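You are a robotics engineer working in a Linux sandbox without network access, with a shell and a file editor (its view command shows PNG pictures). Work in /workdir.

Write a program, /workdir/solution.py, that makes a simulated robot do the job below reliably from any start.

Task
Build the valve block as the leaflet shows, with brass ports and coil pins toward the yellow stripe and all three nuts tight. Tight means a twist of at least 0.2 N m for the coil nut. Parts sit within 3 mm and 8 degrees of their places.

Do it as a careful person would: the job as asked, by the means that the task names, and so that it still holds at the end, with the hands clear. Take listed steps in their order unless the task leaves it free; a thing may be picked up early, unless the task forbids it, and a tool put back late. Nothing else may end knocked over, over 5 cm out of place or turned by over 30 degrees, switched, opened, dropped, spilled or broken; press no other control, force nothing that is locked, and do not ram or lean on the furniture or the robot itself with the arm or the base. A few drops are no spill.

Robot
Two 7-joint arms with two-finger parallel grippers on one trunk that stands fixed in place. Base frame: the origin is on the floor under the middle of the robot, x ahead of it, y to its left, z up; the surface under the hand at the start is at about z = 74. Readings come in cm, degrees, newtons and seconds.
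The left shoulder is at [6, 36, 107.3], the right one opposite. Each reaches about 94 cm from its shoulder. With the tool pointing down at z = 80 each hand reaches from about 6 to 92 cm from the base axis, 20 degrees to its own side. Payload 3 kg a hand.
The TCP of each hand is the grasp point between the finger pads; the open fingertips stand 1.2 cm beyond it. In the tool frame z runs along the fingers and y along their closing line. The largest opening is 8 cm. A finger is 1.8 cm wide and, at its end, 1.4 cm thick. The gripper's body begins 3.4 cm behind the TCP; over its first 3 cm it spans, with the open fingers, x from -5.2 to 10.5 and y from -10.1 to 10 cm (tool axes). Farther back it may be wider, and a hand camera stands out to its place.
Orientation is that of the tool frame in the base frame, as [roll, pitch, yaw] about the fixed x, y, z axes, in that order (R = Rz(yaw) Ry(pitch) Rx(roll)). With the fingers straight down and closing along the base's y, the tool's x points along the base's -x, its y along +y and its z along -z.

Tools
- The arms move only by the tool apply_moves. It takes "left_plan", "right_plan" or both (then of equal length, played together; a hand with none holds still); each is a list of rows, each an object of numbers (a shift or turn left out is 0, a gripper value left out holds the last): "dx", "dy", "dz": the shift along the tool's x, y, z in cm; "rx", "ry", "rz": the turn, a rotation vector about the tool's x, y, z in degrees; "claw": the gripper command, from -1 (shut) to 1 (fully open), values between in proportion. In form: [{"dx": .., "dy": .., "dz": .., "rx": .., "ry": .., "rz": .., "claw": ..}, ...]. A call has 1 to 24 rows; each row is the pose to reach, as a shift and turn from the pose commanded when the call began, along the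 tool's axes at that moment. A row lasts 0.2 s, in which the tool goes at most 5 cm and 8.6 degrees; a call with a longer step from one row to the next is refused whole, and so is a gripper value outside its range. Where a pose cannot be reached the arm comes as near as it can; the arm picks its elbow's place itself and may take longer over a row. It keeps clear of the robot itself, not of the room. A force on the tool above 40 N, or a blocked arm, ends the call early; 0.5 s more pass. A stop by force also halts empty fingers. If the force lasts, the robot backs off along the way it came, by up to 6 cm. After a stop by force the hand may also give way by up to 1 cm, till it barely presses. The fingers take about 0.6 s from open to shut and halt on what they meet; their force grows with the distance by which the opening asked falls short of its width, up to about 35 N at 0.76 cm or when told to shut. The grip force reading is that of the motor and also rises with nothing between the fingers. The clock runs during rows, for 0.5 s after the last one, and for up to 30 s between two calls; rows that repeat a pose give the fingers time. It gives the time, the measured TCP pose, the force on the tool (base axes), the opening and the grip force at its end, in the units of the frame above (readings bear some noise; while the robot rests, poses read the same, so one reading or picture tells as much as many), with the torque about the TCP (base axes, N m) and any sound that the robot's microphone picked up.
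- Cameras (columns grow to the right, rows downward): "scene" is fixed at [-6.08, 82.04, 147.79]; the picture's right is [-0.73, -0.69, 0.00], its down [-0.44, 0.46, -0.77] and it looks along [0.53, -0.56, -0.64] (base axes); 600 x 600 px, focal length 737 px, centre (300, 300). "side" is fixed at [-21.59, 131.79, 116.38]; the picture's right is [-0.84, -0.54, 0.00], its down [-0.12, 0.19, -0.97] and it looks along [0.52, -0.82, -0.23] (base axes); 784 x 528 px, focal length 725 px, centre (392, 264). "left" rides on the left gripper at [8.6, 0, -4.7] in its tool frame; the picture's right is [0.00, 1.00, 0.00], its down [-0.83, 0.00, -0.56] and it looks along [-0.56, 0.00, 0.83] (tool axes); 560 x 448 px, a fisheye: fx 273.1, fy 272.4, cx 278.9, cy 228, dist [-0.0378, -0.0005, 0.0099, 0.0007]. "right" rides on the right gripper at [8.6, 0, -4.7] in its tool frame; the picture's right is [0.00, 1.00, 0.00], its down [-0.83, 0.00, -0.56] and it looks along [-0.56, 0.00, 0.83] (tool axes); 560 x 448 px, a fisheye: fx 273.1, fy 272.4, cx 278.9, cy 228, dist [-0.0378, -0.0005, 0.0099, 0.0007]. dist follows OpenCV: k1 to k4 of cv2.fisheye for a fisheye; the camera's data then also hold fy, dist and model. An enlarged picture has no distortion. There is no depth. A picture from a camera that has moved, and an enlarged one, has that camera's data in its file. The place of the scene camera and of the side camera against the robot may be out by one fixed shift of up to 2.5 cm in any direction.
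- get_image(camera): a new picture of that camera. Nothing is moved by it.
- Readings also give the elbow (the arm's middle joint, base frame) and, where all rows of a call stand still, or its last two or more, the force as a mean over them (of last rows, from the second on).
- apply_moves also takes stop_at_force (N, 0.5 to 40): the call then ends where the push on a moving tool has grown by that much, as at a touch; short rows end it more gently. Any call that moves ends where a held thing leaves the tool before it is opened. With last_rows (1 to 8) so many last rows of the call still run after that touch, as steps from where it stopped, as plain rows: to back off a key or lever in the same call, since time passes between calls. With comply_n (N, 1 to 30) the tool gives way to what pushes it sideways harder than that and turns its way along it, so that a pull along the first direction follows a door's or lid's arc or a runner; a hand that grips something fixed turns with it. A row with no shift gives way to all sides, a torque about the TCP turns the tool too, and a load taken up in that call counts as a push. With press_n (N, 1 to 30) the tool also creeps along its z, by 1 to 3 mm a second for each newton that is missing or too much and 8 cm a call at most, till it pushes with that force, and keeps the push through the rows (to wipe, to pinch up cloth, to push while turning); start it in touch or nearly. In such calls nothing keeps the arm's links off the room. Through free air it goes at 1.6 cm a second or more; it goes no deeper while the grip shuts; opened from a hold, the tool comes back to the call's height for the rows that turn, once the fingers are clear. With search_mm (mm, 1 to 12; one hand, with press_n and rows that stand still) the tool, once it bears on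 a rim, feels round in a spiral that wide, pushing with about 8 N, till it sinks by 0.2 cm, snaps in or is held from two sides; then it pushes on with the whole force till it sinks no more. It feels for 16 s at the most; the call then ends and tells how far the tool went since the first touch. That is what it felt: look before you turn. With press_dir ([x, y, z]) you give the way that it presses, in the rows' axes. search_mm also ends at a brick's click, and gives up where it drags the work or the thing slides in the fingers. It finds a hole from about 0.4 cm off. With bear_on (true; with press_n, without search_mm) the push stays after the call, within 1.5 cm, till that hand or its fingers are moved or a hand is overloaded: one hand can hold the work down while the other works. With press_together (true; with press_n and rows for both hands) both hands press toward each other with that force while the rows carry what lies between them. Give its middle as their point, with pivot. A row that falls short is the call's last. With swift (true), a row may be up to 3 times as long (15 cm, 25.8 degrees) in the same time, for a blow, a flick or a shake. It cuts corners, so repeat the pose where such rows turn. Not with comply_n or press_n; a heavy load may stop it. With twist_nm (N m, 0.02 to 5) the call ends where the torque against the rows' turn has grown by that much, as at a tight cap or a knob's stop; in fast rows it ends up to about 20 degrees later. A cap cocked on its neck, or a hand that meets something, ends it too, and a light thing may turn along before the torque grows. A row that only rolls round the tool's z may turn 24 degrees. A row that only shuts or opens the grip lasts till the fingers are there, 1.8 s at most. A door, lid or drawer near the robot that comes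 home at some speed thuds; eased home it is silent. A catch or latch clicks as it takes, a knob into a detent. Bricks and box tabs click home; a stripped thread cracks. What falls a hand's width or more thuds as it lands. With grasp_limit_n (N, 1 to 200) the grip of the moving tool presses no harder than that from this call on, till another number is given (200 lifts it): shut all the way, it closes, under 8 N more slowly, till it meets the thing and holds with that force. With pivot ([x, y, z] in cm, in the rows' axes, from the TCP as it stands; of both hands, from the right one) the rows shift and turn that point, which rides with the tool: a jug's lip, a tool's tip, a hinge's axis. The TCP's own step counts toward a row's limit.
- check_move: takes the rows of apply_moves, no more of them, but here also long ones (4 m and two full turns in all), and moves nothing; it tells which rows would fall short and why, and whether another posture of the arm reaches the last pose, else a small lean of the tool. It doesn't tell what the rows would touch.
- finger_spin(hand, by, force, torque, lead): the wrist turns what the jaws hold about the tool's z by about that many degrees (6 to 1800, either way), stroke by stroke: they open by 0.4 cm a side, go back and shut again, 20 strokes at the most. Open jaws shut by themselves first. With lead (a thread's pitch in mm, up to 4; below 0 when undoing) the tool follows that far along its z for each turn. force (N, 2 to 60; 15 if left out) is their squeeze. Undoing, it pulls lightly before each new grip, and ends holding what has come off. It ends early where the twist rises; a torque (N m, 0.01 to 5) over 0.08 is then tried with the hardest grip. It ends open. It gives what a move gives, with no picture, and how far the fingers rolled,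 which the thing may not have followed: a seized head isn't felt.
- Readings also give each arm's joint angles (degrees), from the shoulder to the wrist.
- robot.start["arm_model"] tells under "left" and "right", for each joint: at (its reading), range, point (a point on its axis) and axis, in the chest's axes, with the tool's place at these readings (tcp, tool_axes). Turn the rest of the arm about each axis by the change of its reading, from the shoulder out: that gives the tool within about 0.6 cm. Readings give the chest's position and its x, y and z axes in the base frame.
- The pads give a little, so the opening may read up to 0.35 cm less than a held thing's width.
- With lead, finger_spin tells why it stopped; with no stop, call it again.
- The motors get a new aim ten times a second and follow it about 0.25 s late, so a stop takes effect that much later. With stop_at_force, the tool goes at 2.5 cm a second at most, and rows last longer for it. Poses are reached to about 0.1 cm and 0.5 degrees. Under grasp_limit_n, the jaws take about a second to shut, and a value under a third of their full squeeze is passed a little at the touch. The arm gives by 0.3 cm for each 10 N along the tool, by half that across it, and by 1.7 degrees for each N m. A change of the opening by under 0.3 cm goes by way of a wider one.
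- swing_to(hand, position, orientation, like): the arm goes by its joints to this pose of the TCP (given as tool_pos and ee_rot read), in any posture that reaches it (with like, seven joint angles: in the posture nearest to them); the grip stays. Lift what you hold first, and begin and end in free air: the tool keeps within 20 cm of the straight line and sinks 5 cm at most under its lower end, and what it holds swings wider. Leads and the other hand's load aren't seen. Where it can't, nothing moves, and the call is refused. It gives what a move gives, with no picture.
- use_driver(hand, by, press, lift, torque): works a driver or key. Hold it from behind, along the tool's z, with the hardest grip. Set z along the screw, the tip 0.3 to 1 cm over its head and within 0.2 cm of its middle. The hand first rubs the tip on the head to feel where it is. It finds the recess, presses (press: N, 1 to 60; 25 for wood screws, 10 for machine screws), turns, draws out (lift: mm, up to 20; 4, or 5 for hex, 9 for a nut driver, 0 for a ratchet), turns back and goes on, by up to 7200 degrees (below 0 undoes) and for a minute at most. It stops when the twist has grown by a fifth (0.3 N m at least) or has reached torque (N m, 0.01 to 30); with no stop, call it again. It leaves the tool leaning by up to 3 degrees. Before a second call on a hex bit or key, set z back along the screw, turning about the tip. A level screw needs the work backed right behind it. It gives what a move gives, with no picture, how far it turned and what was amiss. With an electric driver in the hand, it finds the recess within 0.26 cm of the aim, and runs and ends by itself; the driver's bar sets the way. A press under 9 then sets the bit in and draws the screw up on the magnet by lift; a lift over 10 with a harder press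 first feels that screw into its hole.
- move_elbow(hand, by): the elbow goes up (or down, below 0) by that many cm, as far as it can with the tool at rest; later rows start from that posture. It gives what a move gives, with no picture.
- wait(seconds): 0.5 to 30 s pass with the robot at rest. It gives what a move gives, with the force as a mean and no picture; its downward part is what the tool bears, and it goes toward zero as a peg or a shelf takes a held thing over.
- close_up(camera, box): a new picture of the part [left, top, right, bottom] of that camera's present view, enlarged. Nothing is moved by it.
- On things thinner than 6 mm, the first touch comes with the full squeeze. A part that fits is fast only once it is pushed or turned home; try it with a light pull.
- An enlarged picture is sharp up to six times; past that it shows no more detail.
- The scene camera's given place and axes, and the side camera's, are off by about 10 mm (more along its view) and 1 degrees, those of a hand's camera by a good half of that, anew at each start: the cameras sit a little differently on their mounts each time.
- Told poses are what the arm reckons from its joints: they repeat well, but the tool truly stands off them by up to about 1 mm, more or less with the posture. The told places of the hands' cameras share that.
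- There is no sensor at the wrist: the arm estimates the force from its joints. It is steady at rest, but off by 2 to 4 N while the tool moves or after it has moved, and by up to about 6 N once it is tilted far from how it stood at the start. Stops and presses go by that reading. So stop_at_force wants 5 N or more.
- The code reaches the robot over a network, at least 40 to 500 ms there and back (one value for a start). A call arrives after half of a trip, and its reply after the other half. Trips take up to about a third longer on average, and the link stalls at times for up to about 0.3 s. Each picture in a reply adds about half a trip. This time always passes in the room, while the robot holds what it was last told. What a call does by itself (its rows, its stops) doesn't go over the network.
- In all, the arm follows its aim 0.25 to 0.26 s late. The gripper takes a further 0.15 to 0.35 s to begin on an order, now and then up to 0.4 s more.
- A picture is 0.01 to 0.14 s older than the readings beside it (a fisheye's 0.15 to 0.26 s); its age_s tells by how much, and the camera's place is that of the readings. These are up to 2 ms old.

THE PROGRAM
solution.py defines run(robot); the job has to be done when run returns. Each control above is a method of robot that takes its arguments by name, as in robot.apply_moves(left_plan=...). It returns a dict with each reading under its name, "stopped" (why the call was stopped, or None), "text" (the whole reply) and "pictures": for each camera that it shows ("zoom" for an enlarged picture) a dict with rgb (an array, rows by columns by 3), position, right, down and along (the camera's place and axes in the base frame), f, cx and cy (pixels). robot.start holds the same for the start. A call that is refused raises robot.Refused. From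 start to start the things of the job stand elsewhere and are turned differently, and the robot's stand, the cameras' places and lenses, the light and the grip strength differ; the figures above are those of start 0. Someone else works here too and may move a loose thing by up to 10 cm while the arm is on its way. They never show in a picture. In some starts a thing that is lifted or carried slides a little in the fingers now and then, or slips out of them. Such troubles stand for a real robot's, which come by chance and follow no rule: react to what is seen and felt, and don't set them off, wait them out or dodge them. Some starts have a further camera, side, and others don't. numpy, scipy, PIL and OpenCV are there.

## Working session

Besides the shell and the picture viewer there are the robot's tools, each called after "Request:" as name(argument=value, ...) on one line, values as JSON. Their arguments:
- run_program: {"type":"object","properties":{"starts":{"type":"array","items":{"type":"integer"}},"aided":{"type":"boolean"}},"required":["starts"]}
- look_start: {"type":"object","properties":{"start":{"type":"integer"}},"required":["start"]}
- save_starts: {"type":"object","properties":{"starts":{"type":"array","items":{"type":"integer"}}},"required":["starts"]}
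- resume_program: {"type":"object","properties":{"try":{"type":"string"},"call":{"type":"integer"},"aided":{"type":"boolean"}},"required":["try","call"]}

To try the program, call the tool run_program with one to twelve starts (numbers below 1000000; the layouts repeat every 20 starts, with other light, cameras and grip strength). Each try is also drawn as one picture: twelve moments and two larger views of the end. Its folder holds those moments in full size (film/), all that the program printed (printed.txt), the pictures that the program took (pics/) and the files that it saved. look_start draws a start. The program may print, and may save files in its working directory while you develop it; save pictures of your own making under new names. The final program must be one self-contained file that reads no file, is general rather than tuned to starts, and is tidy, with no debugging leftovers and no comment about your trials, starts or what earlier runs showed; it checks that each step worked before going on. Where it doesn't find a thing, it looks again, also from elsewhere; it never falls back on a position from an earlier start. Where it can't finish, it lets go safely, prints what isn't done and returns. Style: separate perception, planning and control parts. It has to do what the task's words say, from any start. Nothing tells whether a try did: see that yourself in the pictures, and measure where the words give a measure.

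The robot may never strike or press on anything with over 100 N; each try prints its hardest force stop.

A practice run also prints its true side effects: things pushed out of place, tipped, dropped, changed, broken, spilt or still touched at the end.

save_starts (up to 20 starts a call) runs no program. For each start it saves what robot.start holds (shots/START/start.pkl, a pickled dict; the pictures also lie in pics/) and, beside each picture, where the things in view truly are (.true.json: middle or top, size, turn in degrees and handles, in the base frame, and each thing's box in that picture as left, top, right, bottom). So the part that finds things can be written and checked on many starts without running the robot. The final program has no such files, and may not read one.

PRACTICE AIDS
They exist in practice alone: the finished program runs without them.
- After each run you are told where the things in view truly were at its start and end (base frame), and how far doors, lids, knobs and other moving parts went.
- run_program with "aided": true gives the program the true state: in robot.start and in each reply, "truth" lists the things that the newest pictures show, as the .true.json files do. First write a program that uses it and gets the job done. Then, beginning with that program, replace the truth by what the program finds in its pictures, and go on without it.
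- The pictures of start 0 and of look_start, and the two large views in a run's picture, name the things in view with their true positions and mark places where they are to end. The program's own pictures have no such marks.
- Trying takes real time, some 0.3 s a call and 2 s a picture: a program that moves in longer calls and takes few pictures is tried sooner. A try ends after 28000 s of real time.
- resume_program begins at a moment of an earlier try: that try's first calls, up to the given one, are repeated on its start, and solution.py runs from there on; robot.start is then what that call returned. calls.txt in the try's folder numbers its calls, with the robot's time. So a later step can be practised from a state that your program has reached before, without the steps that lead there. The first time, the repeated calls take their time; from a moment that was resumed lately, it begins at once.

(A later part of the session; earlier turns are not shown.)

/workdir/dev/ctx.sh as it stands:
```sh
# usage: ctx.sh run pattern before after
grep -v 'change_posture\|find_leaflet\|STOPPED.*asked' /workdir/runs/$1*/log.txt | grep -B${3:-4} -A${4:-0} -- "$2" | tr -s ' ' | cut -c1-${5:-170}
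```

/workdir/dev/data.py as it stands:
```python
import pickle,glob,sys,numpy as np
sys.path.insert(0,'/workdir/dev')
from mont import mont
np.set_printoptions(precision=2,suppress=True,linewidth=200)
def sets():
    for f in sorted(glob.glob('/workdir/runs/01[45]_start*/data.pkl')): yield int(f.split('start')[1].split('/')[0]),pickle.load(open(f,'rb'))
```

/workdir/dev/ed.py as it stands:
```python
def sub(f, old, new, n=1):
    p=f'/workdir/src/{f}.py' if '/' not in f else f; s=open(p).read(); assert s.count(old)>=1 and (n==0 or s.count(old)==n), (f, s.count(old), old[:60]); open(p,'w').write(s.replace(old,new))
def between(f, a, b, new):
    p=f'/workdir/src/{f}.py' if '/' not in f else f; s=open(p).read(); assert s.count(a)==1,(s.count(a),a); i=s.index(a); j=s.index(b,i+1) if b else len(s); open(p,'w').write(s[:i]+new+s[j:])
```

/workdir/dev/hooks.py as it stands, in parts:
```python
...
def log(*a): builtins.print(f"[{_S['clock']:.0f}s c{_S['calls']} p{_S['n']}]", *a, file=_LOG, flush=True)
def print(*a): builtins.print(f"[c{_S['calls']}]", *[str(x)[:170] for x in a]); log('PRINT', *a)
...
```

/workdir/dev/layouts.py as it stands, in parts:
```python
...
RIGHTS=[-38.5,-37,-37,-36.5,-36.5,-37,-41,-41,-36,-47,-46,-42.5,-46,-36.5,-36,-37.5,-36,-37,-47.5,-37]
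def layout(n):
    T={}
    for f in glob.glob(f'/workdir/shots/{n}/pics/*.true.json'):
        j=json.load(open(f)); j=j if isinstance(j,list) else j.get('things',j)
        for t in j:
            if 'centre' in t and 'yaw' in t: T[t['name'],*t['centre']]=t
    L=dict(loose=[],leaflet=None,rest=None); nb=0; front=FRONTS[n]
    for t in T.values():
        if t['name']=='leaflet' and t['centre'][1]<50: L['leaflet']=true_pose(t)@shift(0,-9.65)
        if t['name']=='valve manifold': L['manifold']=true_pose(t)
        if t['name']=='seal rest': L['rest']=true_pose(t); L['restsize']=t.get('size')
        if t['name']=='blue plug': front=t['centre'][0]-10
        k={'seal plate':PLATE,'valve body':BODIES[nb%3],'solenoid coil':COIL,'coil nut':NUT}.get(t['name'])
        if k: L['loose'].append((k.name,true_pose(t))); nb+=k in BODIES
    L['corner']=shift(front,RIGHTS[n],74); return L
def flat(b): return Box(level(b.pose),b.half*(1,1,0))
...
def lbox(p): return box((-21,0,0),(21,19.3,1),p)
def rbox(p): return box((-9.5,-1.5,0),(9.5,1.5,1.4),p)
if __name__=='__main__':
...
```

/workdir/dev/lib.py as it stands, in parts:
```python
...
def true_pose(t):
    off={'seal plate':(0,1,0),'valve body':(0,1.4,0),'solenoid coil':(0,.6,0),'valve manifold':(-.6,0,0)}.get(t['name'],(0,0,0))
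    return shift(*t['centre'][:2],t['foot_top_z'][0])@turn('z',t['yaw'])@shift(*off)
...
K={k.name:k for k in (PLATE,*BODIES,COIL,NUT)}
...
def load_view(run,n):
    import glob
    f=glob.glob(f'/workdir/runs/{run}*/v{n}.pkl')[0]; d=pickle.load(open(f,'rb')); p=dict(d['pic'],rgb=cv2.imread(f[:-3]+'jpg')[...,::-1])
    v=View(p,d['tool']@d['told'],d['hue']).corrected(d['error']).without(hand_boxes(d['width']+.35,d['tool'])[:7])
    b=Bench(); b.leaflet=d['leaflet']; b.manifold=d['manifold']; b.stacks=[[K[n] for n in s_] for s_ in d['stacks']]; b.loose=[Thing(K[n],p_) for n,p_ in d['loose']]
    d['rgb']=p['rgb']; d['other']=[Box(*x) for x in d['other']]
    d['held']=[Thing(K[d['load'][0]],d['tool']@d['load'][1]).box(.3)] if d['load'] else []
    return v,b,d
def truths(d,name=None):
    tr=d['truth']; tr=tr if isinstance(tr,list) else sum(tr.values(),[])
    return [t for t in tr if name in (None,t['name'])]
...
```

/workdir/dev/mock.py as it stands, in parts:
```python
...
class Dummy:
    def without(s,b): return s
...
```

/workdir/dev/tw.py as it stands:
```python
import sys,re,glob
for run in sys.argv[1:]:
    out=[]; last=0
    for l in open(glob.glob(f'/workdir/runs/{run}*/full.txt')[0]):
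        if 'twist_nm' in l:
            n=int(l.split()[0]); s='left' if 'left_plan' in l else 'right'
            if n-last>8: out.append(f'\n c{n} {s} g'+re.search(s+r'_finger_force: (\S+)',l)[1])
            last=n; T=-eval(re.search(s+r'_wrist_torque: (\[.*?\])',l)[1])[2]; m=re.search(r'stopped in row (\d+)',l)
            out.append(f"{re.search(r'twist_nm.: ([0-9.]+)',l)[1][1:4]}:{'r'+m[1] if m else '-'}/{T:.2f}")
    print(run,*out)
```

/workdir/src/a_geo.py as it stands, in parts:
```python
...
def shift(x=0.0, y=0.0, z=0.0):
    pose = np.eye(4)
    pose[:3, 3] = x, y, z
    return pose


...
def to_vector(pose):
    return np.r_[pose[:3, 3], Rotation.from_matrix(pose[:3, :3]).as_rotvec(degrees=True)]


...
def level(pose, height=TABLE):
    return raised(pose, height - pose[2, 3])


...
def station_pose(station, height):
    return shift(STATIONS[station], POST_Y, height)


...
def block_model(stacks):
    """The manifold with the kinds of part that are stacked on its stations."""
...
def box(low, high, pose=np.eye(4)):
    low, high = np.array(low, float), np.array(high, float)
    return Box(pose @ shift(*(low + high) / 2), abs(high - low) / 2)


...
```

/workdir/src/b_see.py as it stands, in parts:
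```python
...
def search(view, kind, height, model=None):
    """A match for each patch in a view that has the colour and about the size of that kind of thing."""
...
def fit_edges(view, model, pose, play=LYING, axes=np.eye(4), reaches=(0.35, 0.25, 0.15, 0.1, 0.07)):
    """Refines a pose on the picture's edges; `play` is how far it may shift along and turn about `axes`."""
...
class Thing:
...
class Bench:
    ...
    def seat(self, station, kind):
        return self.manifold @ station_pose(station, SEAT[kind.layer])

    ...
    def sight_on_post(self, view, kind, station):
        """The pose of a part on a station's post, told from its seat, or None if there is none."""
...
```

View /tmp/m.png

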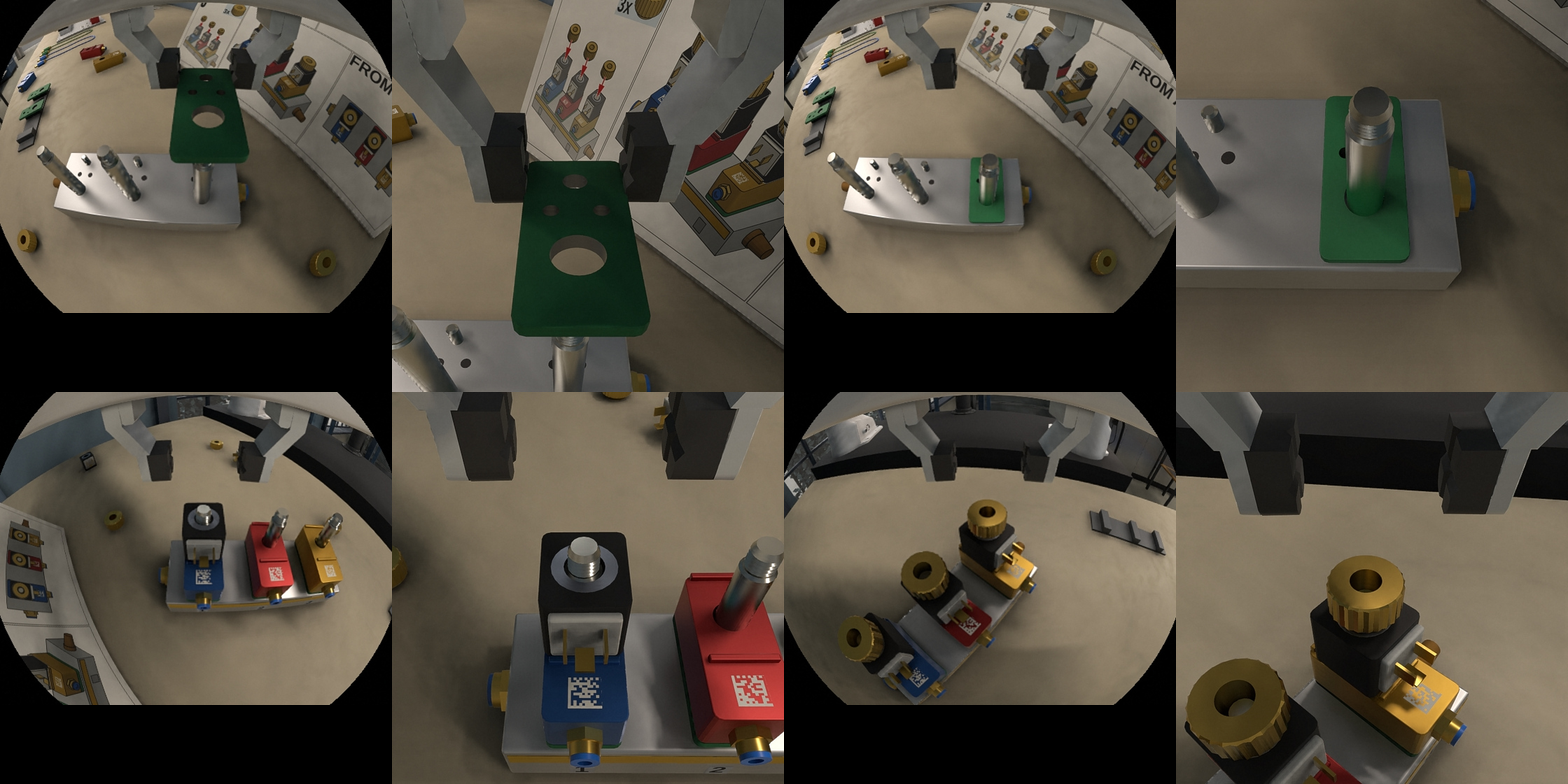

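```bash
cd /workdir/dev && cat > t_post.py <<'E'
from lib import *
import re,glob
for run in ('019_start35','019_start22','019_start26','019_start33'):
    out=[]
    for l in open(glob.glob(f'/workdir/runs/{run}*/log.txt')[0]):
        m=re.search(r'p(\d+)\] sight_on_post +(.*?) (\d) -> (.*)',l)
        if not m or 'None' in m[4]: continue
        v,b,d=load_view(run,int(m[1])); k=K[m[2]]; s=int(m[3]); old=float(m[4].strip('[] ').split()[2])
        T=[true_pose(t) for t in truths(d,'valve manifold')]
        w=b.manifold.copy()
        f=fit_edges(v.without([Thing(k,b.seat(s,k)).box(.3)]),block_model(b.stacks),level(b.manifold)); b.manifold=f.pose
        p=b.sight_on_post(v,k,s)
        e=lambda M:(M@station_pose(s,9)-T[0]@station_pose(s,9))[:2,3] if T else ''
        print(run[-2:],m[1],k.layer,s,f'old {old:.2f} new {p[2,3]:.2f} agree {f.agreement:.2f}','wide err',e(w),'zoom err',e(f.pose))
E
python3 t_post.py
```

```text
35 22 plate 0 old 0.22 new -0.03 agree 0.73 wide err [ 0.04 -0.02] zoom err [0.02 0.02]
35 30 plate 0 old -0.15 new -0.15 agree 0.90 wide err [-0.03  0.  ] zoom err [ 0.01 -0.01]
35 46 plate 1 old -0.06 new -0.10 agree 0.79 wide err [ 0.05 -0.04] zoom err [0.04 0.01]
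35 53 plate 2 old 0.01 new -0.04 agree 0.83 wide err [ 0.06 -0.13] zoom err [ 0.05 -0.1 ]
35 59 body 0 old -0.13 new -0.15 agree 0.91 wide err [-0.03  0.03] zoom err [-0.01 -0.  ]
35 65 body 1 old -0.11 new -0.14 agree 0.66 wide err [ 0.01 -0.07] zoom err [-0.02 -0.02]
35 71 body 2 old -0.18 new -0.19 agree 0.77 wide err [-0.02 -0.09] zoom err [-0.01 -0.08]
35 77 coil 0 old -0.03 new -0.05 agree 0.83 wide err [0.06 0.1 ] zoom err [0.06 0.06]
35 83 coil 1 old 0.05 new -0.01 agree 0.70 wide err [0.01 0.07] zoom err [-0. -0.]
35 98 coil 2 old -0.05 new -0.09 agree 0.79 wide err [-0.03 -0.07] zoom err [-0.01 -0.06]
35 104 nut 0 old 0.17 new 0.12 agree 0.84 wide err [0.09 0.12] zoom err [0.05 0.09]
35 110 nut 1 old 0.17 new 0.14 agree 0.83 wide err [-0.01 -0.1 ] zoom err [ 0.02 -0.06]
35 116 nut 2 old 0.16 new 0.15 agree 0.79 wide err [ 0.03 -0.01] zoom err [0.03 0.02]
22 43 plate 0 old 0.06 new -0.01 agree 0.76 wide err [ 0.08 -0.04] zoom err [-0. -0.]
22 49 plate 1 old 0.11 new -0.01 agree 0.83 wide err [0.11 0.01] zoom err [0.05 0.05]
22 55 plate 2 old 0.11 new 0.01 agree 0.83 wide err [0.11 0.03] zoom err [0.03 0.03]
22 61 body 0 old -0.07 new -0.10 agree 0.64 wide err [ 0.02 -0.09] zoom err [ 0.08 -0.05]
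22 104 body 1 old 0.03 new -0.01 agree 0.83 wide err [ 0.09 -0.02] zoom err [ 0.02 -0.02]
22 112 body 2 old -0.07 new -0.06 agree 0.75 wide err [0.11 0.14] zoom err [0.04 0.1 ]
22 118 coil 0 old -0.01 new -0.04 agree 0.72 wide err [ 0.05 -0.07] zoom err [ 0.05 -0.03]
22 124 coil 1 old -0.02 new -0.08 agree 0.67 wide err [0.03 0.06] zoom err [0.05 0.02]
22 132 coil 2 old 0.04 new -0.03 agree 0.80 wide err [0.1  0.08] zoom err [0.04 0.11]
22 138 nut 0 old 0.17 new 0.14 agree 0.75 wide err [0.01 0.02] zoom err [-0.04  0.06]
22 145 nut 1 old 0.18 new 0.12 agree 0.77 wide err [0.02 0.02] zoom err [0.04 0.08]
22 151 nut 2 old 0.16 new 0.09 agree 0.83 wide err [ 0.03 -0.02] zoom err [0.05 0.06]
26 22 plate 0 old -0.05 new -0.08 agree 0.84 wide err [-0.12 -0.04] zoom err [-0.11 -0.  ]
26 28 plate 1 old 0.22 new -0.12 agree 0.69 wide err [-0.1   0.09] zoom err [-0.13  0.07]
26 36 plate 1 old -0.09 new -0.08 agree 0.84 wide err [-0.09  0.02] zoom err [-0.11  0.05]
26 42 plate 2 old 0.01 new -0.06 agree 0.80 wide err [-0.04 -0.01] zoom err [-0.02  0.04]
26 48 body 0 old -0.06 new -0.08 agree 0.79 wide err [-0.04 -0.03] zoom err [-0.04 -0.  ]
26 61 body 1 old 0.13 new 0.16 agree 0.74 wide err [-0.   -0.06] zoom err [-0.02 -0.02]
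26 67 body 2 old -0.12 new -0.13 agree 0.80 wide err [-0.04 -0.04] zoom err [-0.05  0.03]
26 73 coil 0 old -0.03 new -0.04 agree 0.72 wide err [ 0.04 -0.04] zoom err [ 0.06 -0.01]
26 79 coil 1 old 0.03 new -0.01 agree 0.75 wide err [ 0.12 -0.08] zoom err [ 0.07 -0.12]
26 94 coil 2 old 0.04 new -0.02 agree 0.82 wide err [ 0.01 -0.  ] zoom err [0.03 0.04]
26 100 nut 0 old 0.16 new 0.13 agree 0.77 wide err [ 0.06 -0.02] zoom err [ 0.05 -0.08]
26 106 nut 1 old 0.17 new 0.16 agree 0.72 wide err [ 0.1  -0.06] zoom err [ 0.06 -0.12]
26 112 nut 2 old 0.18 new 0.15 agree 0.69 wide err [ 0.12 -0.01] zoom err [ 0.08 -0.07]
33 22 plate 0 old -0.32 new -0.16 agree 0.73 wide err [-0.06 -0.13] zoom err [ 0.01 -0.06]
33 30 plate 0 old 0.41 new -0.02 agree 0.80 wide err [0.02 0.05] zoom err [-0.04 -0.03]
33 38 plate 0 old 0.51 new -0.03 agree 0.78 wide err [0.05 0.02] zoom err [-0.05 -0.04]
33 46 plate 0 old 0.51 new -0.04 agree 0.78 wide err [0.07 0.03] zoom err [-0.02 -0.03]
33 54 plate 0 old 0.39 new 0.08 agree 0.77 wide err [ 0.03 -0.01] zoom err [-0.06 -0.02]
33 62 plate 0 old 0.54 new -0.03 agree 0.81 wide err [0.08 0.  ] zoom err [-0.04 -0.04]
33 70 plate 0 old 0.46 new 0.06 agree 0.77 wide err [0.03 0.04] zoom err [-0.04 -0.04]
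```

```bash
cd /workdir && sh dev/ctx.sh 019_start22 "slid too far" 7 0; sh dev/ctx.sh 019_start22 "Tightening" 5 0; sh dev/ctx.sh 019_start35 "Tightening" 5 3; sh dev/ctx.sh 019_start35 "fell short" 4 0 260
```

```text
[115s c44 p16] lower left [ 44.35 37.09 76.53 35.38 176.49 -0. ] -> 0.00 at [44.35 37.05 76.49] 157.4 F [ 0.6 1.3 -0.4] T -0.06 w 4.39 g 0.1
[117s c45 p16] take seal plate@[ 47.3 35.85 75.38 -0. -0. -112.67] (1.03, left, 90, 0, 0, 4.40) -> None 
[117s c46 p17] fit_edges -> agree 0.98 [ 47.45 35.8 75.27 0.04 -0.06 -112.6 ] 
[117s c46 p17] sight_in_hand -> [ -3.36 0.03 1.2 -127.2 127.2 -0.18] 
[127s c52 p18] fit_edges -> agree 0.71 [59.81 23.55 73.99 0. 0. 11.41] 
[127s c53 p19] fit_edges -> agree 0.79 [54.2 23.79 84.91 0.58 0.16 11.5 ] 
[127s c53 p19] sight_in_hand -> [ -3.43 -0.02 1.14 -127.08 127.08 -0.44] 
[127s c53 p19] PRINT Station 1: the seal plate has slid too far in the fingers.
--
[584s c282 p80] lower left [ 48. 12.11 76.36 -179.99 1.63 0. ] -> 0.00 at [47.99 12.09 76.4 ] -0.9 F [1.2 0.5 2.3] T -0.19 w 4.42 g 0.1
[586s c283 p80] take red body@[ 49. 12.09 73.96 -0. -0. -91.03] (1.08, left, 270, 0, 0, 4.40) -> None 
[586s c284 p81] fit_edges -> agree 0.97 [ 48.91 12.11 73.91 0.01 -0.32 -90.9 ] 
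[586s c284 p81] sight_in_hand -> [ 0.91 -0.05 2.49 -127.27 -127.27 0.01] 
[593s c287 p82] fit_edges -> agree 0.59 [59.8 23.67 73.99 0. 0. 12.42] 
[593s c288 p83] fit_edges -> agree 0.98 [59.75 24.69 84.94 -0.05 -0.01 12.1 ] 
[593s c288 p83] sight_in_hand -> [ 0.9 0.06 2.51 -127.26 -127.26 0.05] 
[593s c288 p83] PRINT Station 2: the red body has slid too far in the fingers.
[1250s c619 p150] fit_edges -> agree 0.60 [60.01 23.92 74. 0. 0. 11.28] 
[1250s c620 p151] fit_edges -> agree 0.86 [65.2 26. 82.36 0. 0. 8.82] 
[1250s c620 p151] sight_on_post nut 2 -> [-0.01 0.03 0.16 0. 0. -2.46] 
[1250s c620 p151] fit nut 2 -> None 
[1266s c624 p151] tighten RAISED Failure('no clear way for the arm')
[1266s c624 p151] PRINT Tightening nut 2: no clear way for the arm.
[1287s c631 p152] fit_edges -> agree 0.44 [59.88 24.05 74.01 0. 0. 11.43] 
[1298s c636 p152] tighten RAISED Failure('the manifold is not where it was')
[1298s c636 p152] PRINT Tightening nut 3: the manifold is not where it was.
[987s c489 p115] fit_edges -> agree 0.68 [ 50.84 12.17 73.99 0. 0. 147.08] 
[987s c490 p116] fit_edges -> agree 0.97 [ 45.68 14.33 82.34 0. 0. 152.87] 
[987s c490 p116] sight_on_post nut 2 -> [ 0.01 -0. 0.16 0. 0. 5.79] 
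[987s c490 p116] fit nut 2 -> None 
[1014s c501 p116] tighten RAISED Failure('no clear way for the arm')
[1014s c501 p116] PRINT Tightening nut 1: no clear way for the arm.
[1029s c507 p117] fit_edges -> agree 0.50 [ 50.88 12.22 74.02 0. 0. 146.89] 
[1033s c509 p117] lower right [ 54.94 8.38 84.02 -140.08 113.03 0. ] -> 0.00 at [54.94 8.42 83.96] -77.7 F [1.5 0.2 0.7] T -0.18 w 3.6 g 0.0
[1041s c512 p117] roll right 80 4.10 -> None at [54.89 8.37 83.76] -112.7 F [ 1.7 -0.4 -1.7] T -0.05 w 2.48 g 31.2
[238s c102 p31] lower right [ 34.43 37.95 76.53 -179.29 15.99 0. ] -> 0.00 at [34.46 37.94 76.56] -10.0 F [ 2. -3.1 -1.3] T -0.13 w 4.42 g 0.2
[240s c103 p31] take seal plate@[ 37.58 37.39 75.38 -0. -0. -100.19] (1.99, right, 270, 0, 0, 4.40) -> None 
[240s c104 p32] fit_edges -> agree 0.99 [ 37.6 37.45 75.41 -0.27 -0.21 -100. ] 
[240s c104 p32] sight_in_hand -> [ 3.15 -0.04 1.08 127.17 127.17 0.24] 
[245s c106 p32] PRINT Station 2: the right arm stopped: it fell short.
```

```bash
cd /workdir/dev && python3 - <<'E'
from ed import *
sub('/workdir/dev/layouts.py',"    L['corner']=shift(front,RIGHTS[n],74); return L",
"""    P=[p for k,p in L['loose'] if k=='seal plate']; c=np.mean([p[:3,3] for p in P],0); mid=min(P,key=lambda p:norm(p[:3,3]-c)); L['rest0']=L['rest']; L['mid']=mid
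    if L['rest'] is None: L['rest']=level(mid)@shift(0,-1)
    L['corner']=shift(front,RIGHTS[n],74); return L""")
sub('/workdir/dev/layouts.py',"box((-9.5,-1.5,0),(9.5,1.5,1.4),p)","box((-8.5,-2,0),(8.5,2,1.4),p)")
E
python3 - <<'E'
from layouts import *
for n in range(20):
    L=layout(n); P=[p for k,p in L['loose'] if k=='seal plate']
    print(n, len(P), None if L['rest0'] is None else [to_vector(inv(L['rest0'])@p)[[0,1,5]].round(1).tolist() for p in P])
E
```

```text
0 3 [[-6.2, 1.0, -0.0], [-0.0, 1.0, -0.0], [6.2, 1.0, -0.0]]
1 3 [[-6.2, 1.1, 0.0], [0.0, 1.0, 0.0], [6.2, 1.0, 0.0]]
2 3 [[-6.2, 1.0, -0.0], [0.0, 1.0, -0.0], [6.2, 0.9, -0.0]]
3 3 [[-6.1, 0.9, 0.0], [-0.0, 1.0, 0.0], [6.2, 1.0, 0.0]]
4 3 None
5 3 [[-6.2, 0.9, 0.0], [0.0, 1.0, 0.0], [6.2, 1.0, 0.0]]
6 3 [[-6.1, 1.0, -0.0], [0.0, 1.0, -0.0], [6.2, 1.0, -0.0]]
7 3 [[-6.2, 1.0, 0.0], [-0.0, 1.0, 0.0], [6.2, 1.1, 0.0]]
8 3 None
9 3 None
10 3 [[-6.2, 1.0, 0.0], [-0.0, 1.0, 0.0], [6.1, 1.0, 0.0]]
11 3 [[-6.2, 1.0, 0.0], [0.0, 1.0, 0.0], [6.2, 1.0, 0.0]]
12 3 [[-6.2, 1.1, 0.0], [0.0, 1.0, 0.0], [6.2, 1.0, 0.0]]
13 3 [[-6.2, 0.9, 0.0], [-0.0, 1.0, 0.0], [6.2, 1.0, 0.0]]
14 3 [[-6.2, 1.1, 0.0], [0.0, 1.0, 0.0], [6.2, 1.0, 0.0]]
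15 3 [[-6.2, 1.0, -0.0], [0.0, 1.0, -0.0], [6.2, 1.0, -0.0]]
16 3 [[-6.2, 1.0, 0.0], [0.0, 1.0, 0.0], [6.2, 0.9, 0.0]]
17 3 [[-6.2, 1.0, 0.0], [-0.0, 1.0, 0.0], [6.2, 1.1, 0.0]]
18 3 [[-6.2, 1.0, 0.0], [-0.0, 1.0, 0.0], [6.2, 1.1, 0.0]]
19 3 [[-6.3, 1.0, 0.0], [0.0, 1.0, 0.0], [6.1, 1.0, 0.0]]
```

```bash
cd /workdir && grep -l "press_n" runs/*/calls.txt runs/*/*.py dev/*.py 2>/dev/null; ls runs/010_start0 | head -20; python3 dev/tw.py 019_start35 019_start26 019_start22; for r in 008 009 010 012 013; do echo == $r; head -c 900 runs/${r}*/printed.txt; done
```

```text
runs/018_start21/solution.py
dev/x2.py
calls.txt
film
film.png
pics
printed.txt
room0.pkl
room0.png
room1.pkl
room1.png
solution.py
019_start35 
 c512 right g31.2 .27:-/0.05 .27:-/0.14 .27:-/0.01 .27:-/0.16 .27:-/0.07 .27:r11/0.15 .27:r5/0.16 .7:-/-0.12 .7:-/-0.23 
 c569 right g31.1 .27:-/-0.03 .27:-/-0.03 .27:-/0.06 .27:-/0.10 .27:-/0.10 .27:r10/0.11 .27:r10/0.19 .7:-/-0.03 .7:-/-0.13 
 c621 left g31.3 .27:-/-0.08 .27:-/-0.05 .27:-/0.18 .27:-/0.15 .27:-/-0.03 .27:r11/0.24 .27:r4/0.11 .7:-/-0.14 .7:-/-0.07
019_start26 
 c537 left g40.1 .27:-/-0.09 .27:-/0.01 .27:-/0.01 .27:-/-0.21 .27:-/-0.24 .27:-/-0.21 .27:r4/-0.13 .27:r4/0.04 .7:-/-0.25 .7:-/-0.45 
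 c593 right g40.0 .27:r21/-0.15 .27:-/0.07 .27:-/-0.09 .27:-/0.11 .27:-/-0.11 .27:r12/0.01 .27:r6/0.23 .7:-/-0.27 .7:-/-0.19
019_start22 
 c653 left g36.5 .27:-/0.15 .27:-/0.09 .27:-/0.02 .27:-/0.18 .27:-/0.23 .27:r12/0.23 .27:r5/0.27 .7:-/-0.32 .7:-/-0.26
== 008
[('valve manifold', [46.6, 7.9, 78.5], -176.0, 0), ('solenoid coil', [41.8, 7.1, 80.8], -177.0, 0), ('seal plate', [41.8, 7.5, 77.0], -176.0, 0), ('valve body', [41.7, 8.0, 78.4], -176.0, 0)]
at         t=118.1 p=[ 50.81 -12.01  75.62] err=[ 0.   -0.02  0.06] rerr=[-0.  -0.  -0.1] F=[0.0, -0.7, -0.4] T=[-0.05, 0.06, 0.05] w=4.16 g=0.1  
shut       t=120.0 p=[ 50.81 -11.99  75.62] err=[0.   0.   0.06] rerr=[-0.   0.1  0. ] F=[-0.5, -0.6, -1.0] T=[-0.07, 0.0, 0.05] w=2.52 g=34.8  
lift       t=122.2 p=[ 50.84 -12.03  85.97] err=[0. 0. 0.] rerr=[0. 0. 0.] F=[0.3, -0.4, 0.4] T=[0.03, 0.08, -0.11] w=0.0 g=26.2 stopped in row 7 (left hand): the held thing left the tool; the comman 
at         t=125.7 p=[ 50.79 -12.06  75.43] err=[-0.02 -0.07 -0.13] rerr=[-0.1 -0.2 -0. ] F=[-0.5, 0.1, 0.7] T=[-0.11, -0.04, 0.08] w=4.19 g=0.1  
shut       t=127.2 p=[ 50.79 -12.05  75.45] err=[-0.02 -0.06 -0.11] == 009
[('valve manifold', [46.6, 7.9, 78.5], -176.0, 0), ('solenoid coil', [41.8, 7.1, 80.8], -177.0, 0), ('seal plate', [41.8, 7.5, 77.0], -176.0, 0), ('valve body', [41.7, 8.0, 78.4], -176.0, 0)]
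at         t=118.1 p=[ 50.81 -12.01  75.62] err=[ 0.   -0.02  0.06] rerr=[-0.  -0.  -0.1] F=[0.0, -0.7, -0.4] T=[-0.05, 0.06, 0.05] w=4.16 g=0.1  
shut       t=120.0 p=[ 50.81 -11.99  75.62] err=[0.   0.   0.06] rerr=[-0.   0.1  0. ] F=[-0.5, -0.6, -1.0] T=[-0.07, 0.0, 0.05] w=2.52 g=34.8  
lift       t=122.2 p=[ 50.79 -11.97  88.01] err=[-0.02  0.02  0.01] rerr=[0.1 0.1 0. ] F=[-1.6, -0.4, -1.2] T=[0.1, -0.16, -0.03] w=2.52 g=35.2  
hover      t=125.8 p=[41.94  6.57 86.36] err=[ 0.13  0.02 -0.01] rerr=[-0.22 -0.01 -0.3 ] F=[-0.6, 0.1, 0.2] T=[-0.1, -0.06, 0.05] w=2.52 g=34.7  
hover      t=127.0 p=[41.85  6.58 85.36] err=[ 0.12  0.04 -0.01] rerr=[-0.22 -0.01 -0.3 ] F=[-0.6, -0.6, -0.5] T=[-0.1, -0.== 010
[('valve manifold', [46.6, 7.9, 78.5], -176.0, 0), ('solenoid coil', [41.8, 7.1, 80.8], -177.0, 0), ('seal plate', [41.8, 7.5, 77.0], -176.0, 0), ('valve body', [41.7, 8.0, 78.4], -176.0, 0)]
at         t=118.1 p=[ 50.81 -12.01  75.62] err=[ 0.   -0.02  0.06] rerr=[-0.  -0.  -0.1] F=[0.0, -0.7, -0.4] T=[-0.05, 0.06, 0.05] w=4.16 g=0.1  
shut       t=120.0 p=[ 50.81 -11.99  75.62] err=[0.   0.   0.06] rerr=[-0.   0.1  0. ] F=[-0.5, -0.6, -1.0] T=[-0.07, 0.0, 0.05] w=2.52 g=34.8  
lift       t=122.2 p=[ 50.79 -11.97  88.01] err=[-0.02  0.02  0.01] rerr=[0.1 0.1 0. ] F=[-1.6, -0.4, -1.2] T=[0.1, -0.16, -0.03] w=2.52 g=35.2  
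hover      t=125.8 p=[41.94  6.57 86.36] err=[ 0.13  0.02 -0.01] rerr=[-0.22 -0.01 -0.3 ] F=[-0.6, 0.1, 0.2] T=[-0.1, -0.06, 0.05] w=2.52 g=34.7  
hover      t=127.0 p=[41.85  6.58 85.36] err=[ 0.12  0.04 -0.01] rerr=[-0.22 -0.01 -0.3 ] F=[-0.6, -0.6, -0.5] T=[-0.1, -0.== 012
       [('manifold', [46.6, 7.8, 78.5], -177.0), ('coil nut', [41.8, 6.5, 82.9], -153.0)]
over       t=201.7 p=[56.08  1.59 86.79] err=[ 0.07 -0.07 -0.01] rerr=[ 0.1  -0.09 -0.04] F=[0.7, -0.9, 2.6] T=[0.09, -0.18, -0.1] w=0.0 g=25.3  
down       t=206.6 p=[55.98  2.58 76.78] err=[ 0.03 -0.08 -0.02] rerr=[ 0.1  -0.09 -0.04] F=[0.1, -1.2, 2.5] T=[0.03, -0.28, 0.11] w=0.0 g=26.3  
in         t=208.2 p=[55.99  3.64 76.81] err=[ 0.1  -0.02  0.01] rerr=[ 0.01 -0.1  -0.  ] F=[-0.6, -1.9, 1.4] T=[0.11, -0.23, 0.02] w=0.0 g=25.4  
       [('manifold', [46.6, 7.8, 78.5], -177.0), ('coil nut', [41.8, 6.5, 82.9], -153.0)]
[22.4, 51.7, 16.2, 86.4, -1.6, 62.0, -147.6] [32.61, -22.59, 120.7]
[41.85, 6.5, 83.66] -150.3 [-0.8, -0.1, -0.6] 0.0 2.52 {}  
[41.85, 6.48, 83.66] -166.9 [-0.2, -0.5, 0.6] -0.01 2.52 {'twist_nm': 0.15} stopped in row 9 (left hand): the torque grew by the amount asked; the comman== 013
       [46.6, 7.8] -177.0 REL 24.0
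-134.9 [-1.3, -0.8, 0.7] -0.05 2.47 {}  
141.6 [0.5, 3.2, -1.0] 0.28 2.52 {}  
       [46.6, 7.8] -178.0 REL -17.0
-135.6 [-1.1, -0.5, -0.4] -0.07 2.52 {}  
profile
[(0.06, 2.52), (0.02, 2.52), (-0.02, 2.5), (0.03, 2.47), (0.28, 2.47), (0.29, 2.47), (0.34, 2.5), (0.24, 2.52), (0.23, 2.52), (0.19, 2.52), (0.17, 2.52), (0.03, 2.52), (0.02, 2.52), (-0.13, 2.47), (0.12, 2.47), (0.34, 2.47), (0.23, 2.5), (0.27, 2.52), (0.2, 2.52), (0.21, 2.52), (0.2, 2.52), (0.16, 2.52), (0.02, 2.52), (-0.05, 2.5)]
       [46.7, 7.8] -178.0 REL -19.0
-135.1 [-0.5, -1.6, 0.3] -0.1 2.52 {}  
speed 4
145.5 [-1.1, -0.2, -1.2] 0.29 2.47 {'twist_nm': 0.5}  
       [46.7, 7.8] -178.0 REL -20.0
-135.4 [-0.7, -0.5, 0.4] 0.08 2.52 {}  
speed 8
144.9 [1.2, 2.9, 0.0] 0.13 2.47 {'twist_nm': 0.5}  
       [46.7, 7.8] -178.0 REL -21.0
-135.4 [-0.9, 0.1, -0.7] -0.08 2.52 {}  
speed 8
144.9 
```

```bash
cd /workdir && cat dev/x2.py; cut -c1-220 runs/018_start21/printed.txt | head -60; tail -c 1500 runs/013*/printed.txt
```

```text
def run(robot):
    builtins.print([k for k in robot.start if not k.startswith(('left','right'))])
    robot=_Spy(robot); arm=Arm.__new__(Arm); arm.robot=robot; arm.side='left'; arm.readings=dict(robot.start); arm.load=None
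    arm.aim=arm.pose; hover=arm.aim
    class C:
        def line(s,a,b,step):
            n=max(1,int(np.ceil(norm((b-a)[:3,3])/step))); return [shift(*(a-b)[:3,3]*(1-t))@b for t in np.linspace(0,1,n+1)[1:]]
    arm.chain=C(); z0=hover[2,3]; log(z0)
    def wiggle(r,n=10,turns=2):
        c=arm.aim; a=np.arange(n*turns)*2*np.pi/n
        arm.follow([shift(r*np.cos(t),r*np.sin(t))@c for t in a]+[c])
    k=0
    for mode in ['w.18']+['none']*4+['w.18']*6+['w.24']*6+['search']*6:
        off=.13*np.array([np.cos(k*2.4),np.sin(k*2.4)])*(k>0); k+=1
        arm.slide(shift(*off)@hover); arm.slide(level(arm.aim,z0-1.1),.3)
        if mode[0]=='w': wiggle(float(mode[1:]))
        s=arm.lower(z0-2.6,.3); s2=None
        if s>.2 and mode in('search',):
            t=_S['clock']; arm.follow([arm.aim]*2,press_n=8,search_mm=2); s2=arm.pose[2,3]-z0; log([l for l in arm.readings['text'].split('\n') if not l.startswith(('left_','right_','chest'))],_S['clock']-t)
            arm.aim=arm.pose
        log('TRIAL',mode,off,'short',round(s,2),s2,(arm.pose-hover)[:2,3])
        if s<.2 or (s2 or 0)<-2: hover=level(arm.aim,z0)
        arm.slide(level(arm.aim,z0),.5)
['stopped', 'text', 'clock', 'chest position', 'chest axes', 'truth', 'pictures', 'arm_model']
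       [46.6, 7.8] -177.0 REL 24.0
-134.9 [-1.3, -0.8, 0.7] -0.05 2.47 {}  
141.6 [0.5, 3.2, -1.0] 0.28 2.52 {}  
       [46.6, 7.8] -178.0 REL -17.0
-135.6 [-1.1, -0.5, -0.4] -0.07 2.52 {}  
profile
[(0.06, 2.52), (0.02, 2.52), (-0.02, 2.5), (0.03, 2.47), (0.28, 2.47), (0.29, 2.47), (0.34, 2.5), (0.24, 2.52), (0.23, 2.52), (0.19, 2.52), (0.17, 2.52), (0.03, 2.52), (0.02, 2.52), (-0.13, 2.47), (0.12, 2.47), (0.34, 2.47), (0.23, 2.5), (0.27, 2.52), (0.2, 2.52), (0.21, 2.52), (0.2, 2.52), (0.16, 2.52), (0.02, 2.52), (-0.05, 2.5)]
       [46.7, 7.8] -178.0 REL -19.0
-135.1 [-0.5, -1.6, 0.3] -0.1 2.52 {}  
speed 4
145.5 [-1.1, -0.2, -1.2] 0.29 2.47 {'twist_nm': 0.5}  
       [46.7, 7.8] -178.0 REL -20.0
-135.4 [-0.7, -0.5, 0.4] 0.08 2.52 {}  
speed 8
144.9 [1.2, 2.9, 0.0] 0.13 2.47 {'twist_nm': 0.5}  
       [46.7, 7.8] -178.0 REL -21.0
-135.4 [-0.9, 0.1, -0.7] -0.08 2.52 {}  
speed 8
144.9 [-3.4, 0.2, 0.0] 0.19 2.47 {'twist_nm': 0.7}  
       [46.7, 7.7] -177.0 REL -22.0
-135.2 [0.3, -1.0, 0.6] 0.02 2.52 {}  
speed 20
144.9 [0.9, -0.9, -1.2] 0.13 2.47 {'twist_nm': 0.6}  
       [46.6, 7.7] -178.0 REL -22.0
-135.3 [0.0, -0.5, -0.3] -0.06 2.52 {}  
speed 20
145.1 [0.7, 3.4, 0.1] 0.2 2.47 {'twist_nm': 0.9}  
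       [46.7, 7.8] -178.0 REL -23.0
-135.2 [-1.2, -1.0, -1.1] -0.11 2.52 {}  

fingers rolled: 40.0
strokes: 1
       [46.7, 7.8] -178.0 REL -22.0
-135.3 [-0.6, -0.9, 0.5] -0.09 2.52 {}  

fingers rolled: 40.0
strokes: 1
       [46.7, 7.8] -178.0 REL -22.0
```

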